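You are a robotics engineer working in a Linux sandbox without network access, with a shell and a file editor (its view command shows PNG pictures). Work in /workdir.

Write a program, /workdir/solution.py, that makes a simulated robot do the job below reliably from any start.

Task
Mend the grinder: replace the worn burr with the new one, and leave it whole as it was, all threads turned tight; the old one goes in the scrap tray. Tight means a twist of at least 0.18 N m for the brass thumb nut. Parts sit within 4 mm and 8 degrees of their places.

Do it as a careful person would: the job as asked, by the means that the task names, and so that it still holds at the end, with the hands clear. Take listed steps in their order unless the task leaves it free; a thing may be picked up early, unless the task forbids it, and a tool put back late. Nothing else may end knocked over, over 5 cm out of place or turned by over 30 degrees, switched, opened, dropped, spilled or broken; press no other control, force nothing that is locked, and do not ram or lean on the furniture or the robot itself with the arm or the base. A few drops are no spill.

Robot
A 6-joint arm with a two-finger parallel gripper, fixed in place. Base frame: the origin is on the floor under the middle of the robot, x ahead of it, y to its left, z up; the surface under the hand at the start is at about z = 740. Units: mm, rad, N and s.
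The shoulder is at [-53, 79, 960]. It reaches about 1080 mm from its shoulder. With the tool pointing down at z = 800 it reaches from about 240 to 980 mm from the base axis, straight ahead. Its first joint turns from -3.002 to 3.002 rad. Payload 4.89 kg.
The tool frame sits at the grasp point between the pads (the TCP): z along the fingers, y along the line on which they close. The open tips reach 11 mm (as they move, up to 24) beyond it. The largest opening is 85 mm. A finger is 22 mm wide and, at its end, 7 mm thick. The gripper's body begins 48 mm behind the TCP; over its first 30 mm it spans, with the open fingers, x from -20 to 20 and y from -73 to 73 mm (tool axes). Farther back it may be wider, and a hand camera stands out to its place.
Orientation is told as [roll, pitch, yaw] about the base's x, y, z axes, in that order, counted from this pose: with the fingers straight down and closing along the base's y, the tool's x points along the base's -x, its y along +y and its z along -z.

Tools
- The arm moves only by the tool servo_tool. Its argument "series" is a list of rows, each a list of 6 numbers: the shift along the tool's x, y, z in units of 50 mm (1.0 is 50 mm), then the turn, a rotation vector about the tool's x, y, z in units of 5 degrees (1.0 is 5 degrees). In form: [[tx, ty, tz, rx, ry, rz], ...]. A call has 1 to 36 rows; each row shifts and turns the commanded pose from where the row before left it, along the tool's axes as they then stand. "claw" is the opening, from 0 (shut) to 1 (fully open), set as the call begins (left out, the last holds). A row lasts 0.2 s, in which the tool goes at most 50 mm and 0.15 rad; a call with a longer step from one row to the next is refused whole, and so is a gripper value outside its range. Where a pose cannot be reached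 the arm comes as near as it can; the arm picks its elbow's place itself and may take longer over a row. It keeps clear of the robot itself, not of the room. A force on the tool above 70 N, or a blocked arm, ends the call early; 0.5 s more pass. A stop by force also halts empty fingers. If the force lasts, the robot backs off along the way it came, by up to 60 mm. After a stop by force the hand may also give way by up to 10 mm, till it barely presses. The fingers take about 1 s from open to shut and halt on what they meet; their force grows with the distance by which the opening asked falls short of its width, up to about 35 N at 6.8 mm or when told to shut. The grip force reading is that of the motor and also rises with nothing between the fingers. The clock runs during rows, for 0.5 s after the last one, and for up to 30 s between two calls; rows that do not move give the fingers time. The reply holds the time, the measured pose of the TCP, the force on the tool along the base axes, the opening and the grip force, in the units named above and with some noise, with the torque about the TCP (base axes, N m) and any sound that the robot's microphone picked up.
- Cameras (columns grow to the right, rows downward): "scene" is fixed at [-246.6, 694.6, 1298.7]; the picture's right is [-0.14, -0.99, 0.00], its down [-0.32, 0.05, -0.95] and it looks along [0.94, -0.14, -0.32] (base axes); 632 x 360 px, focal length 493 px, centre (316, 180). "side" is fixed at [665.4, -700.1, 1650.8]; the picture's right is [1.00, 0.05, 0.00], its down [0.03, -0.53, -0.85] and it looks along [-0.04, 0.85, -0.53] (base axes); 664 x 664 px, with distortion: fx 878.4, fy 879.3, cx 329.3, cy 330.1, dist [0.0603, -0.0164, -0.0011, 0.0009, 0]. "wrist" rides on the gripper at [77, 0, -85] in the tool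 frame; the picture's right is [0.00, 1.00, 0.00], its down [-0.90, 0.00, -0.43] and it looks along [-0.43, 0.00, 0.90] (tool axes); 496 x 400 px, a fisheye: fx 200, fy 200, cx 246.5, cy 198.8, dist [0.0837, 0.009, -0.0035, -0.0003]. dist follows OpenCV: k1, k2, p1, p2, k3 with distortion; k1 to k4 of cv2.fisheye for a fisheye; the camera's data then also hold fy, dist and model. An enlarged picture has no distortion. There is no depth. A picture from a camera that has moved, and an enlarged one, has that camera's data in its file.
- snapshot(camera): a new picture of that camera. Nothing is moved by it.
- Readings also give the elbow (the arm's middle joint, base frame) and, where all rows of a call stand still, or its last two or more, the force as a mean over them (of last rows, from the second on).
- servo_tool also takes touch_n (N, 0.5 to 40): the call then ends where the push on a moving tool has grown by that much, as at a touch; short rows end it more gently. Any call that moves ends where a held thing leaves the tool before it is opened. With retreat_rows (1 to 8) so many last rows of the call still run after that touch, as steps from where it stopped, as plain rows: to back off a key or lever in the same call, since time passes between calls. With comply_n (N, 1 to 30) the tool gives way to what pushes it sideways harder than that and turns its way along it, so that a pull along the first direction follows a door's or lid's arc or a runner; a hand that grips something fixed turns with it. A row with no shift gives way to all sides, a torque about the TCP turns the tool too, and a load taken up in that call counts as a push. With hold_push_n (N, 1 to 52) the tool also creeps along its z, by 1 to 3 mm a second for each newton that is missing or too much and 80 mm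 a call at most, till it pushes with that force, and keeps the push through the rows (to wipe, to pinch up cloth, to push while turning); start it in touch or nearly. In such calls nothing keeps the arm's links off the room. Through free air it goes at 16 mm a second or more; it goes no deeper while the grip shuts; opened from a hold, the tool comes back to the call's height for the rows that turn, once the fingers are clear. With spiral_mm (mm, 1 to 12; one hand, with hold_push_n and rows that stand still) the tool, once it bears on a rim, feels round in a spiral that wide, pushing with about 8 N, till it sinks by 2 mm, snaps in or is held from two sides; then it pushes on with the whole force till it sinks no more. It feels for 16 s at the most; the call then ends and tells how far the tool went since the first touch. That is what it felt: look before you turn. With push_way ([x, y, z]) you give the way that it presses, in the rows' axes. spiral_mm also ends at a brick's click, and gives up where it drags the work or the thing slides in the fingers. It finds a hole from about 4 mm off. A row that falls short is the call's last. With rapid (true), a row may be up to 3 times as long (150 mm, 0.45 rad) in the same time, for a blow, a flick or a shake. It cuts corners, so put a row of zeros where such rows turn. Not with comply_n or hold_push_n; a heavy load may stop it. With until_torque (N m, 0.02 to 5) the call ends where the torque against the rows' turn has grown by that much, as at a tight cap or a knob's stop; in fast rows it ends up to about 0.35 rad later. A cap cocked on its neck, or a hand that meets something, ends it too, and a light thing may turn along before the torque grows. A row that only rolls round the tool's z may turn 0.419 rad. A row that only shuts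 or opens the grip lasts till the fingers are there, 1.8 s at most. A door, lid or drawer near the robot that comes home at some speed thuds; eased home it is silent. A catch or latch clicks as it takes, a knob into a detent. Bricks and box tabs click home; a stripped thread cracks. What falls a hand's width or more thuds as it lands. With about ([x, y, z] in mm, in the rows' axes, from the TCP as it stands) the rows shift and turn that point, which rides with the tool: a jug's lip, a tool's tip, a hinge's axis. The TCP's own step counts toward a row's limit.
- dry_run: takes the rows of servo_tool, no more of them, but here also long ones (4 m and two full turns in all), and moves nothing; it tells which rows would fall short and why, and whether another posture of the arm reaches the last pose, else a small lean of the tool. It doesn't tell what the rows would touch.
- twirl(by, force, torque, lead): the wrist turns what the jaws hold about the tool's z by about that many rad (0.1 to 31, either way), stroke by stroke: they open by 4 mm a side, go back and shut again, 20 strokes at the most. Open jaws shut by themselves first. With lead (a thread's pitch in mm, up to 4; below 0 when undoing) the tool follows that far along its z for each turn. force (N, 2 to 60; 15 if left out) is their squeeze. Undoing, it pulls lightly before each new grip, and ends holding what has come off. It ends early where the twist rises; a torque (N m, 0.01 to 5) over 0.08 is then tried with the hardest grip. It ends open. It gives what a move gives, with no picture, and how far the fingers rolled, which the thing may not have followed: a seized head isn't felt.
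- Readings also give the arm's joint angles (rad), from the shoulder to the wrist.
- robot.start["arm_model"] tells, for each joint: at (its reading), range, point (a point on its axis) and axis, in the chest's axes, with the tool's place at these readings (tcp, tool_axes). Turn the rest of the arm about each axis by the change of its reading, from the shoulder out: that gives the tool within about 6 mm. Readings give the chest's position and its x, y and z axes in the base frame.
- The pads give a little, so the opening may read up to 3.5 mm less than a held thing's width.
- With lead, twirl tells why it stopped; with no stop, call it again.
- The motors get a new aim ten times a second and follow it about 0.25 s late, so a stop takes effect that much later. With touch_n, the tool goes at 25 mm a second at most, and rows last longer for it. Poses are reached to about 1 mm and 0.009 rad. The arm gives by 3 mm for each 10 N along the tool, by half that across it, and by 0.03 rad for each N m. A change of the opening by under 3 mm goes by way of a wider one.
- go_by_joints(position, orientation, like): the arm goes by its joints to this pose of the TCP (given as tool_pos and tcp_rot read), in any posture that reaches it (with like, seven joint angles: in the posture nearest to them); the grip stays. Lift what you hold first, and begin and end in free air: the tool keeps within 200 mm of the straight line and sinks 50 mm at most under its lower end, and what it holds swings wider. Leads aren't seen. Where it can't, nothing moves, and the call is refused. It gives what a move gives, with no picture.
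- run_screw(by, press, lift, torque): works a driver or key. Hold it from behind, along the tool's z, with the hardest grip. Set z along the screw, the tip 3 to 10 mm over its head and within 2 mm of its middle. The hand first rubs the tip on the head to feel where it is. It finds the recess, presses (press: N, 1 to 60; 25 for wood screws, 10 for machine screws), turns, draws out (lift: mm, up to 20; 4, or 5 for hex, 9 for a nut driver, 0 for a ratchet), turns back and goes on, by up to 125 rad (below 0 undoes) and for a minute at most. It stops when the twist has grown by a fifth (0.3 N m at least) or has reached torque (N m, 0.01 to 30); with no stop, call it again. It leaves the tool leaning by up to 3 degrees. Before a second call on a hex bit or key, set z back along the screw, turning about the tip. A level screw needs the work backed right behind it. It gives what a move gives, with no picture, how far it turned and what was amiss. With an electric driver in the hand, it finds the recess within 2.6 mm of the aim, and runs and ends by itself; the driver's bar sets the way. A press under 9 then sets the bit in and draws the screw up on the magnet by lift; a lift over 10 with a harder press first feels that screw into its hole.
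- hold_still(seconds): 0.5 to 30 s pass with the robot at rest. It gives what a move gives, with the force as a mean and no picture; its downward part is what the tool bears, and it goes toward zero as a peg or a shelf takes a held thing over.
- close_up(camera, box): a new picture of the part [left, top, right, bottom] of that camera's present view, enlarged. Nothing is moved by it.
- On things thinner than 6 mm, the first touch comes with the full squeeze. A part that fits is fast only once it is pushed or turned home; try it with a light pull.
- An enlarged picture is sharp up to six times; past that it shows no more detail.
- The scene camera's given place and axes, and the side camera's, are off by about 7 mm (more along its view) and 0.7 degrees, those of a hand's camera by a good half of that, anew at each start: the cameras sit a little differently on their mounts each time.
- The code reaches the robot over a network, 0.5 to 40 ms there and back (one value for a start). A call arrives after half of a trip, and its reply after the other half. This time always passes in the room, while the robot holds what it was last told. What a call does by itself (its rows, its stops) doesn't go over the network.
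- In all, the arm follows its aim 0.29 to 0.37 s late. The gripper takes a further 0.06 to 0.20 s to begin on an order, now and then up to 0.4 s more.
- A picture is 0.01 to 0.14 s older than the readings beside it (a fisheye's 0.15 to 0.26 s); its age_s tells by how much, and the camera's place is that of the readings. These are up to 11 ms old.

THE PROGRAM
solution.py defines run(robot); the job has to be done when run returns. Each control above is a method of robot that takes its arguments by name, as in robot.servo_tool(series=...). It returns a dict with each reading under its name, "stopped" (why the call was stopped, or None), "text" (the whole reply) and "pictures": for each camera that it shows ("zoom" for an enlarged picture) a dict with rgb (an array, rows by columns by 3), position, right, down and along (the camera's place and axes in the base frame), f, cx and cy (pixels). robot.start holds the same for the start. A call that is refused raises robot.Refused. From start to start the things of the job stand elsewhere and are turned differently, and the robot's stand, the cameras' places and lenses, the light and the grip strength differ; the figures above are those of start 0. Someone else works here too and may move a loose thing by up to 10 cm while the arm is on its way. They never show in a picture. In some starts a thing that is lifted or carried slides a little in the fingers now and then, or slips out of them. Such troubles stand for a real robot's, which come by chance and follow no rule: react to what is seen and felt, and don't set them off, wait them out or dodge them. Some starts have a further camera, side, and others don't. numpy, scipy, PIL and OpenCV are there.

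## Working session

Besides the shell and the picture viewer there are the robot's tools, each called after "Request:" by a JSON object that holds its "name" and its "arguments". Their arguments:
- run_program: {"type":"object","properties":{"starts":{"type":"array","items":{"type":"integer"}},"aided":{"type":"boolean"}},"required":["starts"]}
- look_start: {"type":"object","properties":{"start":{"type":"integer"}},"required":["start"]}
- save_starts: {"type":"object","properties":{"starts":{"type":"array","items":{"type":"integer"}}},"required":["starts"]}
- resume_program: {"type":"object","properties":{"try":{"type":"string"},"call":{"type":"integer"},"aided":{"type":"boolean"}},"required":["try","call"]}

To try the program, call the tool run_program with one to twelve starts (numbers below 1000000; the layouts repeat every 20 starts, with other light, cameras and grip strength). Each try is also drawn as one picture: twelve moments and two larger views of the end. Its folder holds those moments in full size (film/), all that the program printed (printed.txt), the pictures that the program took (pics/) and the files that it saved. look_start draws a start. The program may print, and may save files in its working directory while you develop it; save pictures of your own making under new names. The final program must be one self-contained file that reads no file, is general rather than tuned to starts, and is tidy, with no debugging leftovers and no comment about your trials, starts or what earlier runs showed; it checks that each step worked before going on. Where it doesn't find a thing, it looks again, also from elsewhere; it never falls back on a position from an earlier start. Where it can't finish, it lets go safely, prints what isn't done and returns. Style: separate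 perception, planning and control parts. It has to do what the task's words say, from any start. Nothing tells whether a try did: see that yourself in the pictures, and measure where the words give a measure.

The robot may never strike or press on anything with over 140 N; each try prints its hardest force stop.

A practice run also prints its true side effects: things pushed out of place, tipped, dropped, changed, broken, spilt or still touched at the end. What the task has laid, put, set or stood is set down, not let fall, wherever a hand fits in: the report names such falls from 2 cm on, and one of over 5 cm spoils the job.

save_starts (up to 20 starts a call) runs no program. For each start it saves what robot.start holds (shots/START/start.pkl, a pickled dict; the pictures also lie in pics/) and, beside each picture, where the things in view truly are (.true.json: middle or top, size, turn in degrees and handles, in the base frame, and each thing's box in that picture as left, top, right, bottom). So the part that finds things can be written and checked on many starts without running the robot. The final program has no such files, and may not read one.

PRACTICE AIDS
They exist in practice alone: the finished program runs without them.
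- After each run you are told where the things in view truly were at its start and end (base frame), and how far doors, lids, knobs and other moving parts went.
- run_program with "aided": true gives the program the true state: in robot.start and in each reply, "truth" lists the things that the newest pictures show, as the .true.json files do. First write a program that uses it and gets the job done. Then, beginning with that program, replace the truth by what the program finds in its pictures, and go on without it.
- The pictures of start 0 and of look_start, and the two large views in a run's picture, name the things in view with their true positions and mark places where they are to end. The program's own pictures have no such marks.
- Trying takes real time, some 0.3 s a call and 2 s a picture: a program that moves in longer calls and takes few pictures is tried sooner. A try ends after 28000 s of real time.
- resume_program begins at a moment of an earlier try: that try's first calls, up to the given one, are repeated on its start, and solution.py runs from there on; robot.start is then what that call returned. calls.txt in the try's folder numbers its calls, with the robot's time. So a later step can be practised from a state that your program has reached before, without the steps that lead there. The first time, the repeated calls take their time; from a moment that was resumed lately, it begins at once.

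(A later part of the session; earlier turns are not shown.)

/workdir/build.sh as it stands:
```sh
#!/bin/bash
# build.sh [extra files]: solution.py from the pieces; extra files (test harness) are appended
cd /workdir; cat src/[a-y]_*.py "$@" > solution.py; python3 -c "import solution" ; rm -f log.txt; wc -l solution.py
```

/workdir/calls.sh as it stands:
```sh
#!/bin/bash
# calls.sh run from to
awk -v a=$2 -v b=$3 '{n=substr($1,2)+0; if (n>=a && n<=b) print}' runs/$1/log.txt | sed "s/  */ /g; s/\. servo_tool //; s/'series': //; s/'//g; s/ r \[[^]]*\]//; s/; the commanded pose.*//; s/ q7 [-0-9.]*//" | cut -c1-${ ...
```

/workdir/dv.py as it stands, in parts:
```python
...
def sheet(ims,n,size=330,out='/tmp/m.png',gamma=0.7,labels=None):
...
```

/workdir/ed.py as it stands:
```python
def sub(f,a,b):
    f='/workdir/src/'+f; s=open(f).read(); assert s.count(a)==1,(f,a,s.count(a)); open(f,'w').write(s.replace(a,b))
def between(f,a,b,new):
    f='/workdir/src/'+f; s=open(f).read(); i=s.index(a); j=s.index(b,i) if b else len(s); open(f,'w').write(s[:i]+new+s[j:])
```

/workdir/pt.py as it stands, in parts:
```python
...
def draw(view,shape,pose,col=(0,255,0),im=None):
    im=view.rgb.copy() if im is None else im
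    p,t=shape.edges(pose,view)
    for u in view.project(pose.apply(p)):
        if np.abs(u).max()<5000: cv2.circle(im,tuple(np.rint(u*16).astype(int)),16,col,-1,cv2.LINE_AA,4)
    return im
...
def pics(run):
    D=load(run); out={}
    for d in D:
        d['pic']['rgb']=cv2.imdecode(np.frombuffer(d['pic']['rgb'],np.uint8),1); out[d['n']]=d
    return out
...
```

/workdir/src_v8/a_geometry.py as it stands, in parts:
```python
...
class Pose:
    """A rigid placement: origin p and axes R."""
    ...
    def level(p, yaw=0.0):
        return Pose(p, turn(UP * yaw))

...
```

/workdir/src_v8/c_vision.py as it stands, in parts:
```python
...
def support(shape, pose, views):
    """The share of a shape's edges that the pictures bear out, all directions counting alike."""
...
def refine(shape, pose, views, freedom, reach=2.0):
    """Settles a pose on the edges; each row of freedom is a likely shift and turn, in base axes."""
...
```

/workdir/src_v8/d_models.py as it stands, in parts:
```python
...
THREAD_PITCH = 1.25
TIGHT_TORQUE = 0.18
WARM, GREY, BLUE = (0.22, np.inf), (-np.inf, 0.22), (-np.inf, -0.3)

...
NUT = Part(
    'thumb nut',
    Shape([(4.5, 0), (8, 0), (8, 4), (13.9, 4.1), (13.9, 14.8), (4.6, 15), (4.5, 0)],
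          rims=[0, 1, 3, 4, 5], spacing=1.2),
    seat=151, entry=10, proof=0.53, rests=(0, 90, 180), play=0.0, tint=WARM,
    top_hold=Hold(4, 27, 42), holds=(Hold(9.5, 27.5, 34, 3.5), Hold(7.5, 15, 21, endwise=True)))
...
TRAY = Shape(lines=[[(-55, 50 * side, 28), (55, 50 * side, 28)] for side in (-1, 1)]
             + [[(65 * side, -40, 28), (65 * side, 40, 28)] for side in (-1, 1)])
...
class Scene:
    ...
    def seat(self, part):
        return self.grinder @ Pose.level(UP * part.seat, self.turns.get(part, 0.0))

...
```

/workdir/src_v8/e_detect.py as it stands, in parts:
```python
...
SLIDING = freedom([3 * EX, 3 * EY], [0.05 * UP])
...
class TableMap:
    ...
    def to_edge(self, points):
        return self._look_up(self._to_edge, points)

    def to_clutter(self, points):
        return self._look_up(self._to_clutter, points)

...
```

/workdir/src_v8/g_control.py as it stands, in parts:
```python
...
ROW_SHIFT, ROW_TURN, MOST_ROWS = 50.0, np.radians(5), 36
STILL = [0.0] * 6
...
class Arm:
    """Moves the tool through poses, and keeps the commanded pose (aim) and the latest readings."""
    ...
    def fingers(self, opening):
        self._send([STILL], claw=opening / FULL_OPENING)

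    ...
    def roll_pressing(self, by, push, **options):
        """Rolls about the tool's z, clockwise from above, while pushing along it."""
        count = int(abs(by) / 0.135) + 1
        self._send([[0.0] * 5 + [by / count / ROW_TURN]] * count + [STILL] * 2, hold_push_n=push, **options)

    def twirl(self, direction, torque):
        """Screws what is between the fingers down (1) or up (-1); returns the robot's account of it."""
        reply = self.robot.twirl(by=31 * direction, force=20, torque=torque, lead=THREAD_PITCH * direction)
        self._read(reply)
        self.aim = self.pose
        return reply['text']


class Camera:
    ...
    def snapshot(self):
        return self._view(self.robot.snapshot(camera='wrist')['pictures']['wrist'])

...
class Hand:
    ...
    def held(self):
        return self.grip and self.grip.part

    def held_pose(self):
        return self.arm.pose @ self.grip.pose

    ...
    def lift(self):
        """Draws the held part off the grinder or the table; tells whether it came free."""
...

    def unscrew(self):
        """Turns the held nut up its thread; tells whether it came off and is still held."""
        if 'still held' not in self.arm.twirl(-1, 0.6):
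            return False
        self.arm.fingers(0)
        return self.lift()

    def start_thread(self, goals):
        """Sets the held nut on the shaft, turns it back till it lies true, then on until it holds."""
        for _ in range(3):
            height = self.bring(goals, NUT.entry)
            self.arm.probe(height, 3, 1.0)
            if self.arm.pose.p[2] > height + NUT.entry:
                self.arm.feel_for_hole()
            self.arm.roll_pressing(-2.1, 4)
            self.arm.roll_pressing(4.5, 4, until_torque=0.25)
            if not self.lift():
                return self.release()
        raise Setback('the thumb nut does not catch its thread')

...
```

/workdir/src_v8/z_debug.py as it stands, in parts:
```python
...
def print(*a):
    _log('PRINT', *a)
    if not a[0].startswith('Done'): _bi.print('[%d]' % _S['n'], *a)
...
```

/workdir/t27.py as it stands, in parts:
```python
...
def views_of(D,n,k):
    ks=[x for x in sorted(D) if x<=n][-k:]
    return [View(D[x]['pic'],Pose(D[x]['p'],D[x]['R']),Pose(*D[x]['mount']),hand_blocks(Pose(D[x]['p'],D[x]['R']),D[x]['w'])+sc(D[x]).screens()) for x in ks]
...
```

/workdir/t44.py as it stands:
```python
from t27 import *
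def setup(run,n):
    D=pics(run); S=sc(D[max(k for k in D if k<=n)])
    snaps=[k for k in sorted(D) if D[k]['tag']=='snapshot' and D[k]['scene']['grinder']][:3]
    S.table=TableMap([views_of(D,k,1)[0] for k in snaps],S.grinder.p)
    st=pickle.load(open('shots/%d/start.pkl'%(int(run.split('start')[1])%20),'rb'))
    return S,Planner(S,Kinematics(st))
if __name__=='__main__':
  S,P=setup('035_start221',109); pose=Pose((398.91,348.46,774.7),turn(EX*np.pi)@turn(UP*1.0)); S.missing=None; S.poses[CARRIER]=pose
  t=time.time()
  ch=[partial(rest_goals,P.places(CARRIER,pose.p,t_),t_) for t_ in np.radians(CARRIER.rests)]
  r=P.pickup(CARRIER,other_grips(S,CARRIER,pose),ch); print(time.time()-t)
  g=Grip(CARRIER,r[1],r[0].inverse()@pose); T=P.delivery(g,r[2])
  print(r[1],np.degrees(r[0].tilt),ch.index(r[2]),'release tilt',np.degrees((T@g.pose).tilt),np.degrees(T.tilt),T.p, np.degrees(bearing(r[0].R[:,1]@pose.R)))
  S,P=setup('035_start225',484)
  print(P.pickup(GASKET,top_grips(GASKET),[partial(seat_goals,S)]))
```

View /tmp/m.png

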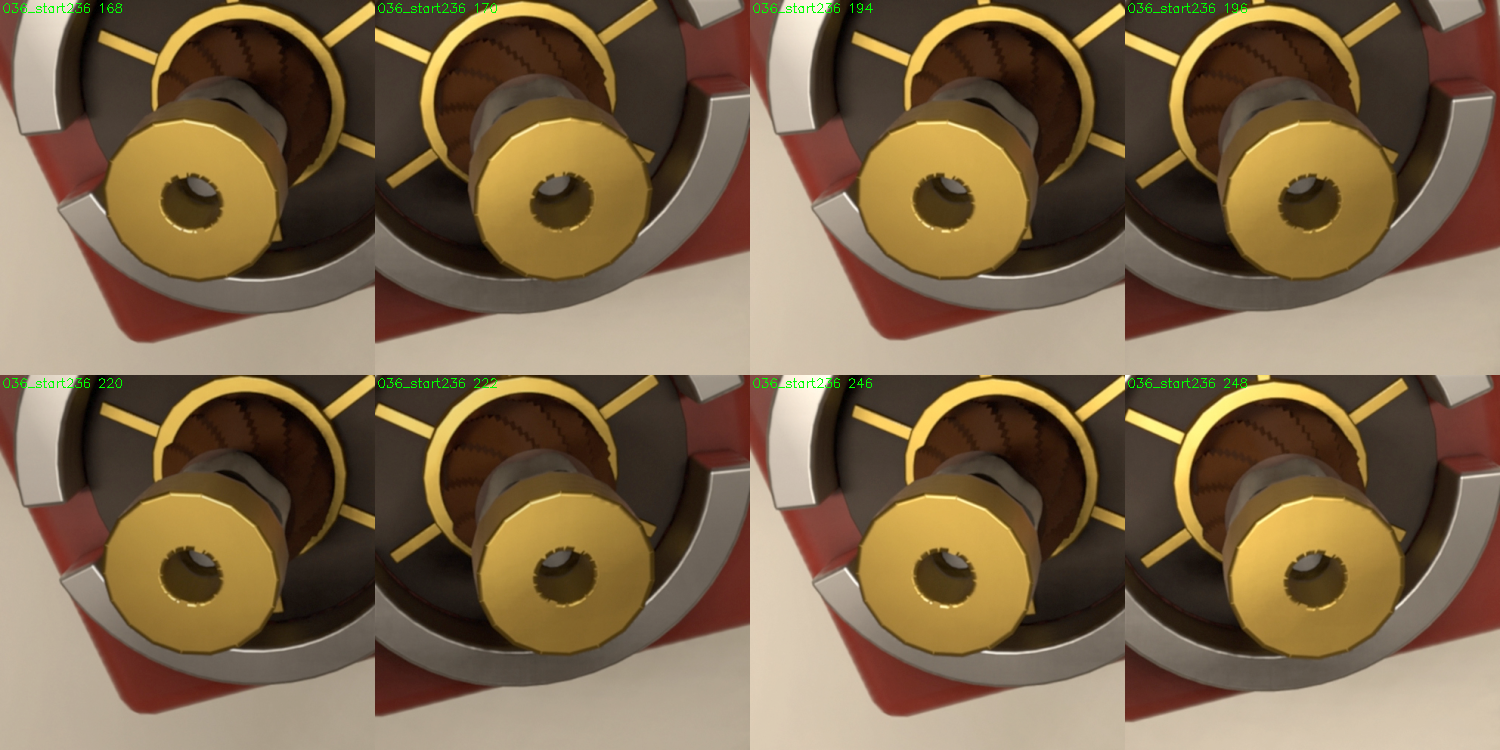

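```bash
cd /workdir; ./calls.sh 036_start236 186 190 250; cat > exp_nut.py <<'E'
def run(robot):
    arm = Arm(robot)
    def show(tag, r):
        t = [t for t in r.get('truth') or [] if 'nut' in t['name']]
        print(tag, r['tool_pos'], 'q7', r['joint angles'][-1], 'F', r['contact_force'], 'T', r['ft_torque'], 'w', r['width'], r['stopped'], t and (t[0]['yaw'], t[0]['foot_top_z'], t[0]['tilt']))
    def roll(by, **o):
        n = int(abs(by) / 0.135) + 1
        r = robot.servo_tool(series=[[0.0] * 5 + [by / n / ROW_TURN]] * n + [STILL] * 2, **o); show('roll %.1f' % by, r)
        r = robot.snapshot(camera='wrist'); print('   ', [(t['yaw'], t['foot_top_z'], t['tilt']) for t in r['truth'] if 'nut' in t['name']])
    show('start', robot.start)
    for k in range(6):
        roll(-0.4, hold_push_n=5, push_way=[0, 0, -1])
E
./build.sh exp_nut.py
```

```text
[186 603] {10, touch_n: 6} p [688.7, 385.2, 926.9] e [-0.29 -0.05 -0.1 ] F [0.13, 0.1, -0.16] T [-0.02, 0.0, 0.03] w 42.1 0.1 
[187 604] {1, claw: 0.0} p [689.1, 385.2, 927.2] e [ 0.11 -0.05 0.2 ] F [-0.03, -0.06, -0.11] T [0.03, 0.01, 0.0] w 27.5 33.0 
[188 606] {8, touch_n: 8} p [689.1, 385.2, 927.2] e [ 0.11 -0.05 -9.08] F [0.1, -0.2, -0.4] T [0.01, 0.03, -0.02] w 27.3 32.6 ["stopped in row 4: the force on the tool changed by as much as was asked
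[189 607] {3, touch_n: 15} p [689.1, 385.2, 927.2] e [ 0.11 -0.05 0.2 ] F [0.19, -0.03, 0.28] T [0.04, 0.01, -0.05] w 27.3 32.7 
[190 682] . twirl {by: -31, force: 20, torque: 0.6, lead: -1.25} p [689.1, 385.6, 929.3] e [0.11 0.35 2.3 ] F [-0.16, 0.12, -0.04] T [0.02, 0.01, 0.02] w 41.3 0.0 [fingers rolled: -15.359, strokes: 6] 
2016 solution.py
```

Request:
{"name": "resume_program", "arguments": {"try": "036_start236", "call": 189, "aided": true}}

```text
start 236: the program ran to its end; ended at 616 s after 12 calls; force stops 0; side effects: mill nut is still touched; picture: runs/037_start236/film.png
truly, at the start (base frame, mm): new burr middle [406.0, 308.0, 752.0], turned 119.0 degrees; ring carrier middle [689.0, 385.0, 874.0], turned -45.0 degrees; hopper gasket middle [689.0, 385.0, 874.0], turned -45.0 degrees; grinder hopper middle [689.0, 385.0, 922.0], turned -45.0 degrees; grinder lid middle [689.0, 385.0, 972.0], turned -45.0 degrees; scrap tray top [944.0, 216.0, 744.0], turned -45.0 degrees
truly, at the end (base frame, mm): new burr middle [406.0, 308.0, 752.0], turned 119.0 degrees; bean auger middle [690.0, 385.0, 885.0], turned -45.0 degrees; ring carrier middle [363.0, 484.0, 757.0], turned 155.0 degrees; hopper gasket middle [509.0, 483.0, 755.0], turned 134.0 degrees; grinder hopper middle [690.0, 66.0, 782.0], turned 31.0 degrees; grinder lid middle [551.0, 508.0, 754.0], turned -15.0 degrees; brass thumb nut middle [689.0, 385.0, 962.0], turned 176.0 degrees; worn burr middle [690.0, 385.0, 867.0], turned -45.0 degrees; scrap tray top [944.0, 216.0, 744.0], turned -45.0 degrees; coffee grinder middle [669.0, 365.0, 821.0], turned -45.0 degrees; scrap tray middle [944.0, 216.0, 754.0], turned -45.0 degrees; grinder leaflet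 middle [649.0, 761.0, 873.0], turned -40.0 degrees
start [689.2, 385.2, 926.9] q7 0.077 F [0.9, -0.3, 0.4] T [0.07, -0.01, 0.0] w 27.4 None []
roll -0.4 [689.1, 385.4, 931.1] q7 -0.325 F [0.1, 0.5, 0.0] T [0.01, -0.03, 0.02] w 25.9 None []
    [(61.0, [902.0, 917.0], 0)]
roll -0.4 [689.1, 385.2, 941.5] q7 -0.723 F [-0.1, 0.6, 0.3] T [-0.02, -0.01, 0.01] w 25.9 None (84.0, [912.0, 927.0], 0)
    [(84.0, [912.0, 927.0], 0)]
roll -0.4 [689.4, 385.2, 951.8] q7 -1.124 F [-0.7, 0.8, -0.1] T [-0.02, -0.05, 0.0] w 25.9 None (107.0, [923.0, 938.0], 0)
    [(107.0, [923.0, 938.0], 0)]
roll -0.4 [689.1, 385.2, 961.9] q7 -1.524 F [-0.4, 0.6, 0.2] T [0.02, 0.01, 0.01] w 25.9 None (130.0, [933.0, 948.0], 0)
    [(130.0, [933.0, 948.0], 0)]
roll -0.4 [689.5, 385.5, 973.3] q7 -1.92 F [-0.2, 0.3, -0.4] T [0.01, -0.01, 0.02] w 25.9 None (153.0, [944.0, 959.0], 0)
    [(153.0, [944.0, 959.0], 0)]
roll -0.4 [689.4, 385.3, 983.3] q7 -2.321 F [0.6, 0.4, -1.4] T [-0.01, 0.03, -0.02] w 25.9 None (176.0, [954.0, 969.0], 0)
    [(176.0, [954.0, 969.0], 0)]
```

```bash
cd /workdir; python3 - <<'E'
from ed import *
between('g_control.py',"    def unscrew(self):","    def start_thread",'''    def unscrew(self):
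        """Turns the held nut up its thread; tells whether it came off and is still held.

        Its last turn is made only under a steady pull, since without one it may bind at the thread's end.
        """
        start = self.held_pose().p[2]
        for _ in range(3):
            self.arm.roll_pressing(-0.8, 5, push_way=[0, 0, -1], until_torque=UNDOING_TORQUE)
            if self.held_pose().p[2] > start + 5:
                return self.lift()
        if start > self.scene.seat(NUT).p[2] + 5 or 'still held' not in self.arm.twirl(-1, UNDOING_TORQUE):
            return False
        self.arm.fingers(0)
        return self.lift()

''')
sub('d_models.py',"TIGHT_TORQUE = 0.18\n","TIGHT_TORQUE, UNDOING_TORQUE = 0.18, 0.6\n")
sub('g_control.py','''while pushing along it."""''','''while pushing along it or the push_way."""''')
E
./build.sh src/z_debug.py
```

```text
2083 solution.py
```

Request:
{"name": "run_program", "arguments": {"starts": [240,241,242,243,244,245,246,247,256,259], "aided": true}}

```text
start 240: the program ran to its end; ended at 1081 s after 395 calls; force stops 0; side effects: none; picture: runs/038_start240/film.png
truly, at the start (base frame, mm): new burr middle [573.0, 485.0, 752.0], turned -158.0 degrees; ring carrier middle [689.0, 456.0, 874.0], turned -45.0 degrees; hopper gasket middle [689.0, 456.0, 874.0], turned -45.0 degrees; grinder hopper middle [689.0, 456.0, 922.0], turned -45.0 degrees; grinder lid middle [689.0, 456.0, 972.0], turned -45.0 degrees; scrap tray top [944.0, 287.0, 744.0], turned -45.0 degrees
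truly, at the end (base frame, mm): new burr middle [690.0, 456.0, 867.0], turned -157.0 degrees; ring carrier middle [689.0, 456.0, 874.0], turned -45.0 degrees; hopper gasket middle [689.0, 456.0, 874.0], turned -44.0 degrees; grinder hopper middle [689.0, 457.0, 922.0], turned -46.0 degrees; grinder lid middle [688.0, 456.0, 972.0], turned -45.0 degrees; worn burr middle [929.0, 285.0, 756.0], turned 165.0 degrees; scrap tray top [944.0, 287.0, 744.0], turned -45.0 degrees

start 241: the program ran to its end; ended at 1054 s after 383 calls; force stops 0; side effects: none; picture: runs/038_start241/film.png
truly, at the start (base frame, mm): new burr middle [403.0, 489.0, 752.0], turned -35.0 degrees; ring carrier middle [583.0, 421.0, 874.0], turned -45.0 degrees; hopper gasket middle [583.0, 421.0, 874.0], turned -45.0 degrees; grinder hopper middle [583.0, 421.0, 922.0], turned -45.0 degrees; grinder lid middle [583.0, 421.0, 972.0], turned -45.0 degrees; scrap tray top [838.0, 251.0, 744.0], turned -45.0 degrees
truly, at the end (base frame, mm): new burr middle [584.0, 421.0, 867.0], turned -49.0 degrees; ring carrier middle [584.0, 421.0, 874.0], turned -45.0 degrees; hopper gasket middle [584.0, 421.0, 874.0], turned -45.0 degrees; grinder hopper middle [584.0, 421.0, 922.0], turned -45.0 degrees; grinder lid middle [583.0, 421.0, 972.0], turned -45.0 degrees; worn burr middle [839.0, 253.0, 756.0], turned -69.0 degrees; scrap tray top [838.0, 251.0, 744.0], turned -45.0 degrees

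start 242: the program ran to its end; ended at 1080 s after 393 calls; force stops 0; side effects: none; picture: runs/038_start242/film.png
truly, at the start (base frame, mm): new burr middle [770.0, 105.0, 752.0], turned 81.0 degrees; ring carrier middle [660.0, -15.0, 874.0], turned -90.0 degrees; hopper gasket middle [660.0, -15.0, 874.0], turned -90.0 degrees; grinder hopper middle [660.0, -15.0, 922.0], turned -90.0 degrees; grinder lid middle [660.0, -15.0, 972.0], turned -90.0 degrees; scrap tray top [720.0, -315.0, 744.0], turned -90.0 degrees
truly, at the end (base frame, mm): new burr middle [660.0, -15.0, 867.0], turned 66.0 degrees; ring carrier middle [659.0, -15.0, 874.0], turned -90.0 degrees; hopper gasket middle [659.0, -15.0, 874.0], turned -90.0 degrees; grinder hopper middle [659.0, -15.0, 922.0], turned -91.0 degrees; grinder lid middle [660.0, -15.0, 972.0], turned -91.0 degrees; worn burr middle [718.0, -315.0, 756.0], turned -106.0 degrees; scrap tray top [720.0, -315.0, 744.0], turned -90.0 degrees; coffee grinder middle [630.0, -15.0, 821.0], turned -90.0 degrees

start 243: the program ran to its end; ended at 1390 s after 517 calls; force stops 0; side effects: none; picture: runs/038_start243/film.png
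truly, at the start (base frame, mm): new burr middle [594.0, 451.0, 752.0], turned 86.0 degrees; ring carrier middle [654.0, 350.0, 874.0], turned -45.0 degrees; hopper gasket middle [654.0, 350.0, 874.0], turned -45.0 degrees; grinder hopper middle [654.0, 350.0, 922.0], turned -45.0 degrees; grinder lid middle [654.0, 350.0, 972.0], turned -45.0 degrees; scrap tray top [909.0, 180.0, 744.0], turned -45.0 degrees
truly, at the end (base frame, mm): new burr middle [654.0, 350.0, 867.0], turned 87.0 degrees; ring carrier middle [655.0, 350.0, 874.0], turned -45.0 degrees; hopper gasket middle [655.0, 350.0, 874.0], turned -45.0 degrees; grinder hopper middle [655.0, 350.0, 922.0], turned -108.0 degrees; grinder lid middle [655.0, 350.0, 972.0], turned -45.0 degrees; worn burr middle [909.0, 180.0, 756.0], turned -61.0 degrees; scrap tray top [909.0, 180.0, 744.0], turned -45.0 degrees
[280] Trying again: the part slipped out of the fingers.
[299] Trying again: there is no clear way to take the new burr.
[336] Trying again: something is under the new burr.

start 244: the program ran to its end; ended at 1198 s after 433 calls; force stops 0; side effects: none; picture: runs/038_start244/film.png
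truly, at the start (base frame, mm): new burr middle [472.0, 385.0, 752.0], turned -171.0 degrees; ring carrier middle [654.0, 421.0, 874.0], turned -45.0 degrees; hopper gasket middle [654.0, 421.0, 874.0], turned -45.0 degrees; grinder hopper middle [654.0, 421.0, 922.0], turned -45.0 degrees; grinder lid middle [654.0, 421.0, 972.0], turned -45.0 degrees; scrap tray top [909.0, 251.0, 744.0], turned -45.0 degrees
truly, at the end (base frame, mm): new burr middle [655.0, 421.0, 867.0], turned -171.0 degrees; ring carrier middle [654.0, 421.0, 874.0], turned -46.0 degrees; hopper gasket middle [654.0, 421.0, 874.0], turned -46.0 degrees; grinder hopper middle [654.0, 420.0, 922.0], turned -44.0 degrees; grinder lid middle [654.0, 420.0, 972.0], turned -45.0 degrees; worn burr middle [908.0, 251.0, 756.0], turned -73.0 degrees; scrap tray top [909.0, 251.0, 744.0], turned -45.0 degrees
[272] Trying again: the part slipped out of the fingers.

start 245: the program ran to its end; ended at 1192 s after 441 calls; force stops 0; side effects: none; picture: runs/038_start245/film.png
truly, at the start (base frame, mm): new burr middle [-13.0, 498.0, 752.0], turned 72.0 degrees; ring carrier middle [165.0, 660.0, 874.0], turned 0.0 degrees; hopper gasket middle [165.0, 660.0, 874.0], turned 0.0 degrees; grinder hopper middle [165.0, 660.0, 922.0], turned 0.0 degrees; grinder lid middle [165.0, 660.0, 972.0], turned 0.0 degrees; scrap tray top [465.0, 720.0, 744.0], turned 0.0 degrees
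truly, at the end (base frame, mm): new burr middle [165.0, 659.0, 867.0], turned 57.0 degrees; ring carrier middle [165.0, 660.0, 874.0], turned 0.0 degrees; hopper gasket middle [165.0, 660.0, 874.0], turned 0.0 degrees; grinder hopper middle [165.0, 660.0, 922.0], turned 0.0 degrees; grinder lid middle [165.0, 660.0, 972.0], turned -1.0 degrees; worn burr middle [465.0, 719.0, 756.0], turned -27.0 degrees; scrap tray top [465.0, 720.0, 744.0], turned 0.0 degrees; coffee grinder middle [165.0, 630.0, 821.0], turned 0.0 degrees
[293] Trying again: the fingers missed the thumb nut.

start 246: the program ran to its end; ended at 1262 s after 456 calls; force stops 0; side effects: none; picture: runs/038_start246/film.png
truly, at the start (base frame, mm): new burr middle [522.0, 527.0, 752.0], turned -90.0 degrees; ring carrier middle [619.0, 456.0, 874.0], turned -45.0 degrees; hopper gasket middle [619.0, 456.0, 874.0], turned -45.0 degrees; grinder hopper middle [619.0, 456.0, 922.0], turned -45.0 degrees; grinder lid middle [619.0, 456.0, 972.0], turned -45.0 degrees; scrap tray top [873.0, 286.0, 744.0], turned -45.0 degrees; coffee grinder middle [598.0, 435.0, 821.0], turned -45.0 degrees
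truly, at the end (base frame, mm): new burr middle [619.0, 456.0, 867.0], turned -43.0 degrees; ring carrier middle [619.0, 456.0, 874.0], turned -46.0 degrees; hopper gasket middle [619.0, 456.0, 874.0], turned -46.0 degrees; grinder hopper middle [620.0, 456.0, 922.0], turned -40.0 degrees; grinder lid middle [619.0, 456.0, 972.0], turned -45.0 degrees; worn burr middle [872.0, 285.0, 756.0], turned -73.0 degrees; scrap tray top [873.0, 286.0, 744.0], turned -45.0 degrees
[200] Trying again: the part slipped out of the fingers.
[226] Trying again: the part slipped out of the fingers.

start 247: the program ran to its end; ended at 1027 s after 377 calls; force stops 0; side effects: none; picture: runs/038_start247/film.png
truly, at the start (base frame, mm): new burr middle [274.0, 518.0, 752.0], turned 108.0 degrees; ring carrier middle [619.0, 527.0, 874.0], turned -45.0 degrees; hopper gasket middle [619.0, 527.0, 874.0], turned -45.0 degrees; grinder hopper middle [619.0, 527.0, 922.0], turned -45.0 degrees; grinder lid middle [619.0, 527.0, 972.0], turned -45.0 degrees; scrap tray top [873.0, 357.0, 744.0], turned -45.0 degrees; coffee grinder middle [598.0, 506.0, 821.0], turned -45.0 degrees
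truly, at the end (base frame, mm): new burr middle [618.0, 526.0, 867.0], turned 78.0 degrees; ring carrier middle [618.0, 526.0, 874.0], turned -45.0 degrees; hopper gasket middle [619.0, 526.0, 874.0], turned -46.0 degrees; grinder hopper middle [618.0, 527.0, 922.0], turned -46.0 degrees; grinder lid middle [618.0, 527.0, 972.0], turned -45.0 degrees; worn burr middle [872.0, 355.0, 756.0], turned -73.0 degrees; scrap tray top [873.0, 357.0, 744.0], turned -45.0 degrees

start 256: the program ran to its end; ended at 1255 s after 295 calls; force stops 0; side effects: none; picture: runs/038_start256/film.png
truly, at the start (base frame, mm): new burr middle [406.0, 308.0, 752.0], turned 119.0 degrees; ring carrier middle [689.0, 385.0, 874.0], turned -45.0 degrees; hopper gasket middle [689.0, 385.0, 874.0], turned -45.0 degrees; grinder hopper middle [689.0, 385.0, 922.0], turned -45.0 degrees; grinder lid middle [689.0, 385.0, 972.0], turned -45.0 degrees; scrap tray top [944.0, 216.0, 744.0], turned -45.0 degrees
truly, at the end (base frame, mm): new burr middle [406.0, 308.0, 752.0], turned 119.0 degrees; bean auger middle [470.0, 605.0, 746.0], turned -15.0 degrees; ring carrier middle [629.0, 125.0, 757.0], turned -60.0 degrees; hopper gasket middle [629.0, 125.0, 757.0], turned -60.0 degrees; grinder hopper middle [769.0, 205.0, 782.0], turned -61.0 degrees; grinder lid middle [549.0, 505.0, 754.0], turned -24.0 degrees; brass thumb nut middle [430.0, 446.0, 747.0], turned -50.0 degrees; worn burr middle [689.0, 385.0, 867.0], turned -45.0 degrees; scrap tray top [944.0, 216.0, 744.0], turned -45.0 degrees
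[218] Trying again: there is no clear way to take the worn burr.
[222] Trying again: there is no clear way to take the worn burr.
[226] Trying again: there is no clear way to take the worn burr.
[230] Trying again: there is no clear way to take the worn burr.
[234] Trying again: there is no clear way to take the worn burr.
[238] Trying again: there is no clear way to take the worn burr.
[242] Trying again: there is no clear way to take the worn burr.
[246] Trying again: there is no clear way to take the worn burr.
[250] Trying again: there is no clear way to take the worn burr.
[254] Trying again: there is no clear way to take the worn burr.
[258] Trying again: there is no clear way to take the worn burr.
[262] Trying again: there is no clear way to take the worn burr.
[266] Trying again: there is no clear way to take the worn burr.
[270] Trying again: there is no clear way to take the worn burr.
[274] Trying again: there is no clear way to take the worn burr.
[278] Trying again: there is no clear way to take the worn burr.
[282] Trying again: there is no clear way to take the worn burr.
[286] Trying again: there is no clear way to take the worn burr.
[290] Trying again: there is no clear way to take the worn burr.
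[294] Trying again: there is no clear way to take the worn burr.
[294] Stopped: 20 attempts have failed. Not done: put the worn burr in the scrap tray; fit the new burr; fit the auger; fit the thumb nut; fit the ring carrier; fit the gasket; fit the hopper; fit the lid.

start 259: the program ran to its end; ended at 1280 s after 462 calls; force stops 0; side effects: none; picture: runs/038_start259/film.png
truly, at the start (base frame, mm): new burr middle [516.0, 502.0, 752.0], turned -21.0 degrees; ring carrier middle [619.0, 456.0, 874.0], turned -45.0 degrees; hopper gasket middle [619.0, 456.0, 874.0], turned -45.0 degrees; grinder hopper middle [619.0, 456.0, 922.0], turned -45.0 degrees; grinder lid middle [619.0, 456.0, 972.0], turned -45.0 degrees; scrap tray top [873.0, 287.0, 744.0], turned -45.0 degrees
truly, at the end (base frame, mm): new burr middle [618.0, 457.0, 867.0], turned -33.0 degrees; ring carrier middle [619.0, 458.0, 874.0], turned -45.0 degrees; hopper gasket middle [619.0, 458.0, 874.0], turned -45.0 degrees; grinder hopper middle [619.0, 458.0, 922.0], turned -51.0 degrees; grinder lid middle [618.0, 457.0, 972.0], turned -45.0 degrees; worn burr middle [873.0, 286.0, 756.0], turned -70.0 degrees; scrap tray top [873.0, 287.0, 744.0], turned -45.0 degrees
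[280] Trying again: the part slipped out of the fingers.
```

```bash
cd /workdir; ls src runs | tail -30 | tr '\n' ' '; echo; grep -c "push_way" src/g_control.py; grep -E "FIXTURE (TRAY|CARD)" runs/038_start256/log.txt | head; ./ev.sh 038_start256 212 223 170; echo; ./ev.sh 038_start243 278 375 170 | head -40; echo;  ./calls.sh 038_start245 286 300 200 | grep -v close_up
```

```text
035_start236 036_start221 036_start222 036_start223 036_start225 036_start227 036_start236 037_start236 038_start240 038_start241 038_start242 038_start243 038_start244 038_start245 038_start246 038_start247 038_start256 038_start259  src: a_geometry.py c_vision.py d_models.py e_detect.py f_planning.py g_control.py h_looking.py i_job.py z_debug.py z_drop.py 
2
[27 45] FIND_FIXTURE TRAY q 0.51 [657.11 694.46 739.63] yaw 44.2 tilt 0.0
[27 45] FIND_FIXTURE CARD q 0.83 [585.01 683.3  739.63] yaw -39.7 tilt 0.0
[214 565] PART auger v2 q 0.69 [469.9 604.91 739.63] yaw -14.5 tilt 0.0 ERR [-0.1 -0.09 -0.37] ty -15.0 tilt 0 (@214)
[214 565] PRINT Done: take off the auger.
[218 572] PART worn burr v2 q 0.85 [689.6 385.42 854.63] yaw -44.3 tilt 0.0 ERR [ 0.6 0.42 -0.37] ty -45.0 tilt 0 (@218)
[218 572] PICKUP worn burr top None
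[218 572] PICKUP worn burr any None
[218 572] PRINT Trying again: there is no clear way to take the worn burr.
[222 606] PART worn burr v2 q 0.84 [689.56 385.41 856.13] yaw -44.3 tilt 0.6 ERR [0.46 0.35 1.13] ty -45.0 tilt 0 (@222)
[222 606] PICKUP worn burr top None
[222 606] PICKUP worn burr any None
[222 606] PRINT Trying again: there is no clear way to take the worn burr.

[280 709] PRINT Trying again: the part slipped out of the fingers.
[290 730] ANYHOW new burr v4 at [ 0. 0. 148.] reach 62 q 0.63 G[-24. -4. 130.] [632.18 353.41 874.18] yaw -11.5 tilt 117.1 ERR [ 0.3 -0.12 -1.29] ty 125.0 tilt 117 (@290)
[299 759] ANYHOW new burr v4 at [-24. -4. 130.] reach 10 q 0.70 G[-24. -4. 130.] [632.01 353.52 874.57] yaw -20.1 tilt 117.3 ERR [ 0.14 -0.03 -0.94] ty 125.0 tilt 117 (@2
[299 759] PICKUP new burr top None
[299 759] PICKUP new burr top None
[299 759] PICKUP new burr any None
[299 759] PRINT Trying again: there is no clear way to take the new burr.
[303 774] PART new burr v2 q 0.74 [631.83 353.5 874.57] yaw -96.9 tilt 117.3 ERR [ 0.06 -0.07 -0.94] ty 125.0 tilt 117 (@303)
[303 774] PICKUP new burr top None
[303 774] PICKUP new burr top None
[303 774] PICKUP new burr any ('[639.5 343.1 889.89] yaw -122.9 tilt 140.7', 35.5, 'choice', 1)
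[310 803] IN_HAND new burr q 0.84 slid [-1.32 0.14 -0.47] tipped 3.9 spin -2.8 ERR [ 0.57 -0.2 -0.82] ty 52.0 tilt 118 (@310)
[311 806] BRING new burr height 776.6
[318 816] PART new burr v2 q 0.76 [327.79 280.61 759.44] yaw -147.7 tilt 114.0 ERR [-0.45 0.02 -0.44] ty 53.0 tilt 114 (@318)
[322 822] FIXTURE GRINDER_TOP q 0.71 [653.92 350.1 738.72] yaw -45.0 tilt 0.0
[326 828] PART new burr v2 q 0.73 [327.7 280.59 759.44] yaw -145.6 tilt 114.0 ERR [-0.5 0.05 -0.44] ty 53.0 tilt 114 (@326)
[326 828] PICKUP new burr top None
[326 828] PICKUP new burr top None
[326 828] PICKUP new burr any ('[337.85 267.39 770.84] yaw 155.6 tilt 124.1', 35.5, 'choice', 0)
[333 854] IN_HAND new burr q 0.87 slid [0.83 0.16 0.33] tipped 0.0 spin 0.0 ERR [ 0.53 0.3 -0.7 ] ty 103.0 tilt 10 (@333)
[334 857] BRING new burr height 767.6
[336 862] PRINT Trying again: something is under the new burr.
[346 890] PART new burr v2 q 0.77 [276.24 511.91 738.72] yaw -4.8 tilt 0.0 ERR [ 0.24 -0.09 -1.28] ty 131.0 tilt 0 (@346)
[350 897] FIXTURE GRINDER_TOP q 0.70 [654.15 350.31 738.72] yaw -45.0 tilt 0.0
[354 904] PART new burr v2 q 0.81 [276.27 511.8 738.72] yaw -4.8 tilt 0.0 ERR [ 0.27 -0.2 -1.28] ty 131.0 tilt 0 (@354)
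[354 904] PICKUP new burr top ('[276.27 511.8 763.7 ] yaw -124.8 tilt 180.0', 35, 'choice', 0)
[361 923] IN_HAND new burr q 0.90 slid [ 1.03 0.16 -0.39] tipped 0.0 spin 0.0 ERR [-0.09 0.29 -0.88] ty 87.0 tilt 0 (@361)
[362 925] BRING new burr height 878.3
[369 939] PART new burr v2 q 0.85 [654.23 349.57 853.72] yaw -44.2 tilt 0.0 ERR [ 0.23 0.57 -1.28] ty 87.0 tilt 0 (@369)
[369 939] PRINT Done: fit the new burr.
[373 945] PART auger v2 q 0.79 [613.67 109.96 738.72] yaw -83.8 tilt 0.0 ERR [-0.33 -0.04 -1.28] ty -84.0 tilt 0 (@373)
[373 945] PICKUP auger top ('[613.67 109.96 764.76] yaw 156.2 tilt 180.0', 21.4, 'choice', 0)

[287 717] {12} p [338.1, 677.7, 831.6] e [0.45 0.02 0.21] F [0.19, 0.04, -0.06] T [0.0, 0.03, 0.02] w 84.9 0.1 
[288 717] FIND_PART thumb nut v2 q 0.96 [305.64 679.82 739.51] yaw -20.2 tilt 0.0 ERR [-0.36 0.82 0.01] true yaw -13.0 tilt 0 (@288)
[288 717] PICKUP thumb nut top ([305.64 679.82 767.22] yaw -35.2 tilt 180.0, 27, choice, 0)
[289 721] {16, claw: 0.49} p [306.1, 680.0, 792.6] e [ 0.46 0.18 -0.01] F [-0.09, -0.16, -0.26] T [0.0, -0.01, -0.01] w 41.9 0.1 
[290 723] {7} p [305.5, 679.6, 785.0] e [-0.14 -0.22 0.39] F [0.13, 0.0, 0.02] T [0.04, -0.04, 0.0] w 41.9 0.0 
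[291 726] {10, touch_n: 6} p [305.4, 679.8, 767.2] e [-0.22 0.02 -0.02] F [0.18, 0.29, 0.1] T [0.0, -0.02, 0.0] w 41.9 0.0 
[292 728] {1, claw: 0.0} p [305.4, 679.8, 767.2] e [-0.22 0.02 -0.02] F [-0.02, -0.06, -0.01] T [0.03, -0.01, -0.01] w 0.1 25.1 
[293 729] {1, claw: 0.49} p [305.4, 679.8, 767.2] e [-0.22 0.02 -0.02] F [-0.02, 0.02, -0.04] T [0.01, 0.03, 0.02] w 41.8 0.0 
[293 729] PRINT Trying again: the fingers missed the thumb nut.
[294 731] {5} p [305.3, 679.6, 786.6] e [-0.32 -0.18 0.33] F [-0.2, -0.2, 0.9] T [-0.01, -0.02, -0.01] w 41.8 0.1 
[295 736] {21, claw: 1.0} p [282.8, 702.8, 831.4] e [-0.12 0.37 0.01] F [-0.2, 0.17, 0.39] T [0.01, 0.01, 0.0] w 85.2 0.0 
[297 740] {12} p [337.9, 677.9, 831.2] e [ 0.26 0.08 -0.19] F [-0.04, -0.09, 0.04] T [-0.01, 0.0, -0.06] w 85.2 0.1 
[298 740] FIND_PART thumb nut v2 q 0.00 None 
[299 746] {26} p [305.6, 681.1, 871.6] e [0.41 0.49 0.3 ] F [0.08, 0.09, -0.36] T [0.0, 0.0, 0.01] w 85.2 0.1 
```

```bash
cd /workdir; for r in runs/038*; do echo -n "$(basename $r | sed 's/_start/:/') tw $(grep -c "twirl {'by': -31" $r/log.txt)/$(grep -c "twirl {'by': 31" $r/log.txt) pulls $(grep -c push_way $r/log.txt);  "; done; echo; grep -E "push_way|twirl \{'by': -31|FIND_PART thumb" runs/038_start241/log.txt | head -22 | sed "s/  */ /g; s/servo_tool {[^}]*}/pull/; s/twirl {[^}]*}/twirl/; s/FIND_PART thumb nut v2//; s/ r \[[^]]*\]//" | cut -c1-170
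```

```text
038:240 tw 2/2 pulls 16;  038:241 tw 2/2 pulls 16;  038:242 tw 2/2 pulls 15;  038:243 tw 2/2 pulls 16;  038:244 tw 2/2 pulls 16;  038:245 tw 2/2 pulls 16;  038:246 tw 2/2 pulls 15;  038:247 tw 2/2 pulls 15;  038:256 tw 2/0 pulls 16;  038:259 tw 2/2 pulls 16;  
[102 217]  q 0.86 [583.51 421.08 890.39] yaw -43.9 tilt 0.0 ERR [ 0.51 0.08 -0.11] true yaw -45.0 tilt 0 (@102)
[109 232] . pull p [583.2, 420.3, 918.6] e [-0.25 -0.73 0.5 ] F [-0.15, -3.03, -4.62] T [0.02, -0.03, -0.03] w 27.2 29.7 q7 -0.864 
[110 234] . pull p [583.5, 420.4, 918.8] e [0.3 0.1 0.2] F [3.21, -2.55, -4.75] T [0.0, -0.02, 0.0] w 27.2 29.7 q7 -1.669 
[111 236] . pull p [583.5, 420.9, 919.1] e [0. 0.5 0.3] F [3.08, -2.42, -4.85] T [0.03, -0.04, -0.03] w 26.7 29.7 q7 -2.464 
[112 298] . twirl p [583.2, 421.0, 921.4] e [-0.3 0.1 2.3] F [-0.13, 0.11, -0.01] T [0.02, -0.01, 0.05] w 41.2 0.1 q7 -2.63 ['fingers rolled: -12.741', 'strokes: 5'] 
[118 310]  q 0.91 [583.26 420.63 893.69] yaw 103.3 tilt 0.6 ERR [ 0.25 -0.29 0.19] true yaw 110.0 tilt 0 (@118)
[125 325] . pull p [583.6, 421.7, 921.3] e [ 0.39 0.98 -0.1 ] F [-0.58, 0.05, -4.85] T [0.03, 0.01, 0.01] w 27.6 29.6 q7 -0.815 
[126 327] . pull p [582.9, 421.7, 921.4] e [-0.7 0. 0.1] F [-3.85, -1.14, -5.25] T [0.02, -0.05, -0.04] w 27.6 29.7 q7 -1.618 
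[127 330] . pull p [582.5, 421.2, 921.5] e [-0.4 -0.5 0.1] F [-3.57, -1.09, -5.3] T [0.02, 0.01, -0.04] w 27.6 30.0 q7 -2.417 
[128 392] . twirl p [582.8, 421.1, 924.3] e [ 0.3 -0.1 2.8] F [0.09, -0.01, 0.1] T [0.01, -0.01, 0.0] w 41.6 0.0 q7 -2.588 ['fingers rolled: -12.741', 'strokes: 5'] 
[134 403]  q 0.90 [583.4 420.93 896.59] yaw -109.4 tilt 0.5 ERR [ 0.44 -0.13 0.09] true yaw -104.0 tilt 0 (@134)
[141 418] . pull p [583.6, 422.1, 923.8] e [ 0.14 1.09 -0.5 ] F [3.25, 3.76, -3.94] T [0.16, 0.0, -0.05] w 27.7 30.0 q7 -0.768 
[142 420] . pull p [582.7, 421.9, 924.2] e [-0.9 -0.2 0.4] F [-0.4, 5.98, -4.79] T [0.13, -0.04, -0.03] w 27.7 29.7 q7 -1.574 
[143 423] . pull p [582.1, 421.3, 924.3] e [-0.6 -0.6 0.1] F [-2.16, 2.28, -4.2] T [0.05, 0.01, -0.03] w 27.7 29.8 q7 -2.368 
[149 434]  q 0.87 [583.54 421.12 896.59] yaw 28.0 tilt 0.5 ERR [ 0.59 0.17 -0.91] true yaw 34.0 tilt 0 (@149)
[156 449] . pull p [583.3, 421.6, 925.1] e [-0.4 0.63 0.8 ] F [0.25, 3.5, -4.32] T [0.02, -0.01, -0.03] w 27.7 29.6 q7 -0.806 
[157 451] . pull p [582.8, 421.8, 925.5] e [-0.5 0.2 0.4] F [-2.79, 2.55, -4.52] T [0.17, -0.07, -0.05] w 27.7 29.7 q7 -1.613 
[158 453] . pull p [582.5, 421.1, 925.6] e [-0.3 -0.7 0.1] F [-4.37, 2.77, -4.56] T [0.03, 0.12, -0.01] w 27.7 29.7 q7 -2.412 
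[164 465]  q 0.90 [583.53 420.79 897.89] yaw 165.5 tilt 0.5 ERR [ 0.48 -0.24 0.39] true yaw 172.0 tilt 0 (@164)
[171 480] . pull p [583.3, 421.6, 927.5] e [-0.38 0.81 1.9 ] F [1.0, 6.94, -5.38] T [0.23, 0.01, -0.03] w 27.6 29.7 q7 -0.855 
[172 482] . pull p [582.7, 421.2, 927.8] e [-0.6 -0.4 0.3] F [-1.82, 5.99, -4.56] T [0.15, 0.12, -0.06] w 27.6 30.0 q7 -1.658 
[173 484] . pull p [582.4, 420.7, 928.0] e [-0.3 -0.5 0.2] F [-2.22, 2.96, -5.23] T [-0.08, 0.05, -0.04] w 27.6 29.9 q7 -2.457 
```

```bash
cd /workdir; cat > t45.py <<'E'
from t44 import *
run='038_start256'; D=pics(run); S,P=setup(run,30)
snaps=[k for k in sorted(D) if D[k]['tag']=='snapshot' and D[k]['scene']['grinder']][:3]
V=[views_of(D,k,1)[0] for k in snaps]
T=Pose.level(np.array([944,216,S.level]),np.radians(-45))
print(snaps,[support(TRAY,T,[v]) for v in V],support(TRAY,T,V),S.table.to_edge(T.p),S.table.to_clutter(T.p))
T2=refine(TRAY,T,V,SLIDING*3,6); print(T2.p,support(TRAY,T2,V))
ims=[draw(v,TRAY,S.tray,(255,0,0),draw(v,TRAY,T2)) for v in V]
m=np.dstack([S.table.bare*255,(S.table._to_edge>0)*120,0*S.table.bare]).astype(np.uint8)[::-1,::-1].copy()
sheet(ims+[m],2,size=700,labels=['a','b','c','map'],gamma=0.8)
E
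python3 t45.py; grep -h -m1 "FIXTURE TRAY" runs/03[0-8]*/log.txt | awk '{print $6}' | sort -n | head -12 | tr '\n' ' '; sed -n '/^def scan/,/^def sweep/p' src/c_vision.py
```

```text
[23, 25, 27] [np.float64(0.46532111983133784), np.float64(0.5269089352878777), np.float64(0.3169677989179281)] 0.4347559985908496 311.1269837220809 0.0
[938.24 213.84 739.63] 0.7670072620382854
0.38 0.45 0.51 0.64 0.67 0.70 0.70 0.72 0.75 0.75 0.75 0.76 def scan(shape, poses, views, shifts, step):
    """Tries each pose at each shift; returns (agreement, pose) for each, the best first."""
    results = []
    for pose in poses:
        total, count = np.zeros(len(shifts)), 0
        for view in views:
            points, tangents = shape.edges(pose, view)
            every = max(1, len(points) // 90)
            points, tangents = pose.apply(points[::every]), tangents[::every] @ pose.R.T
            uv, normals = view.normals(points + shifts[:, None], tangents)
            total += view.agreement(uv, normals, 0.5 * step * view.scale(pose.p)).sum(1)
            count += len(points)
        results.append((total.max() / max(count, 30), pose.shifted(shifts[total.argmax()])))
    return sorted(results, key=lambda result: -result[0])


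def sweep(shape, poses, views, middle, reach, step, room):
```

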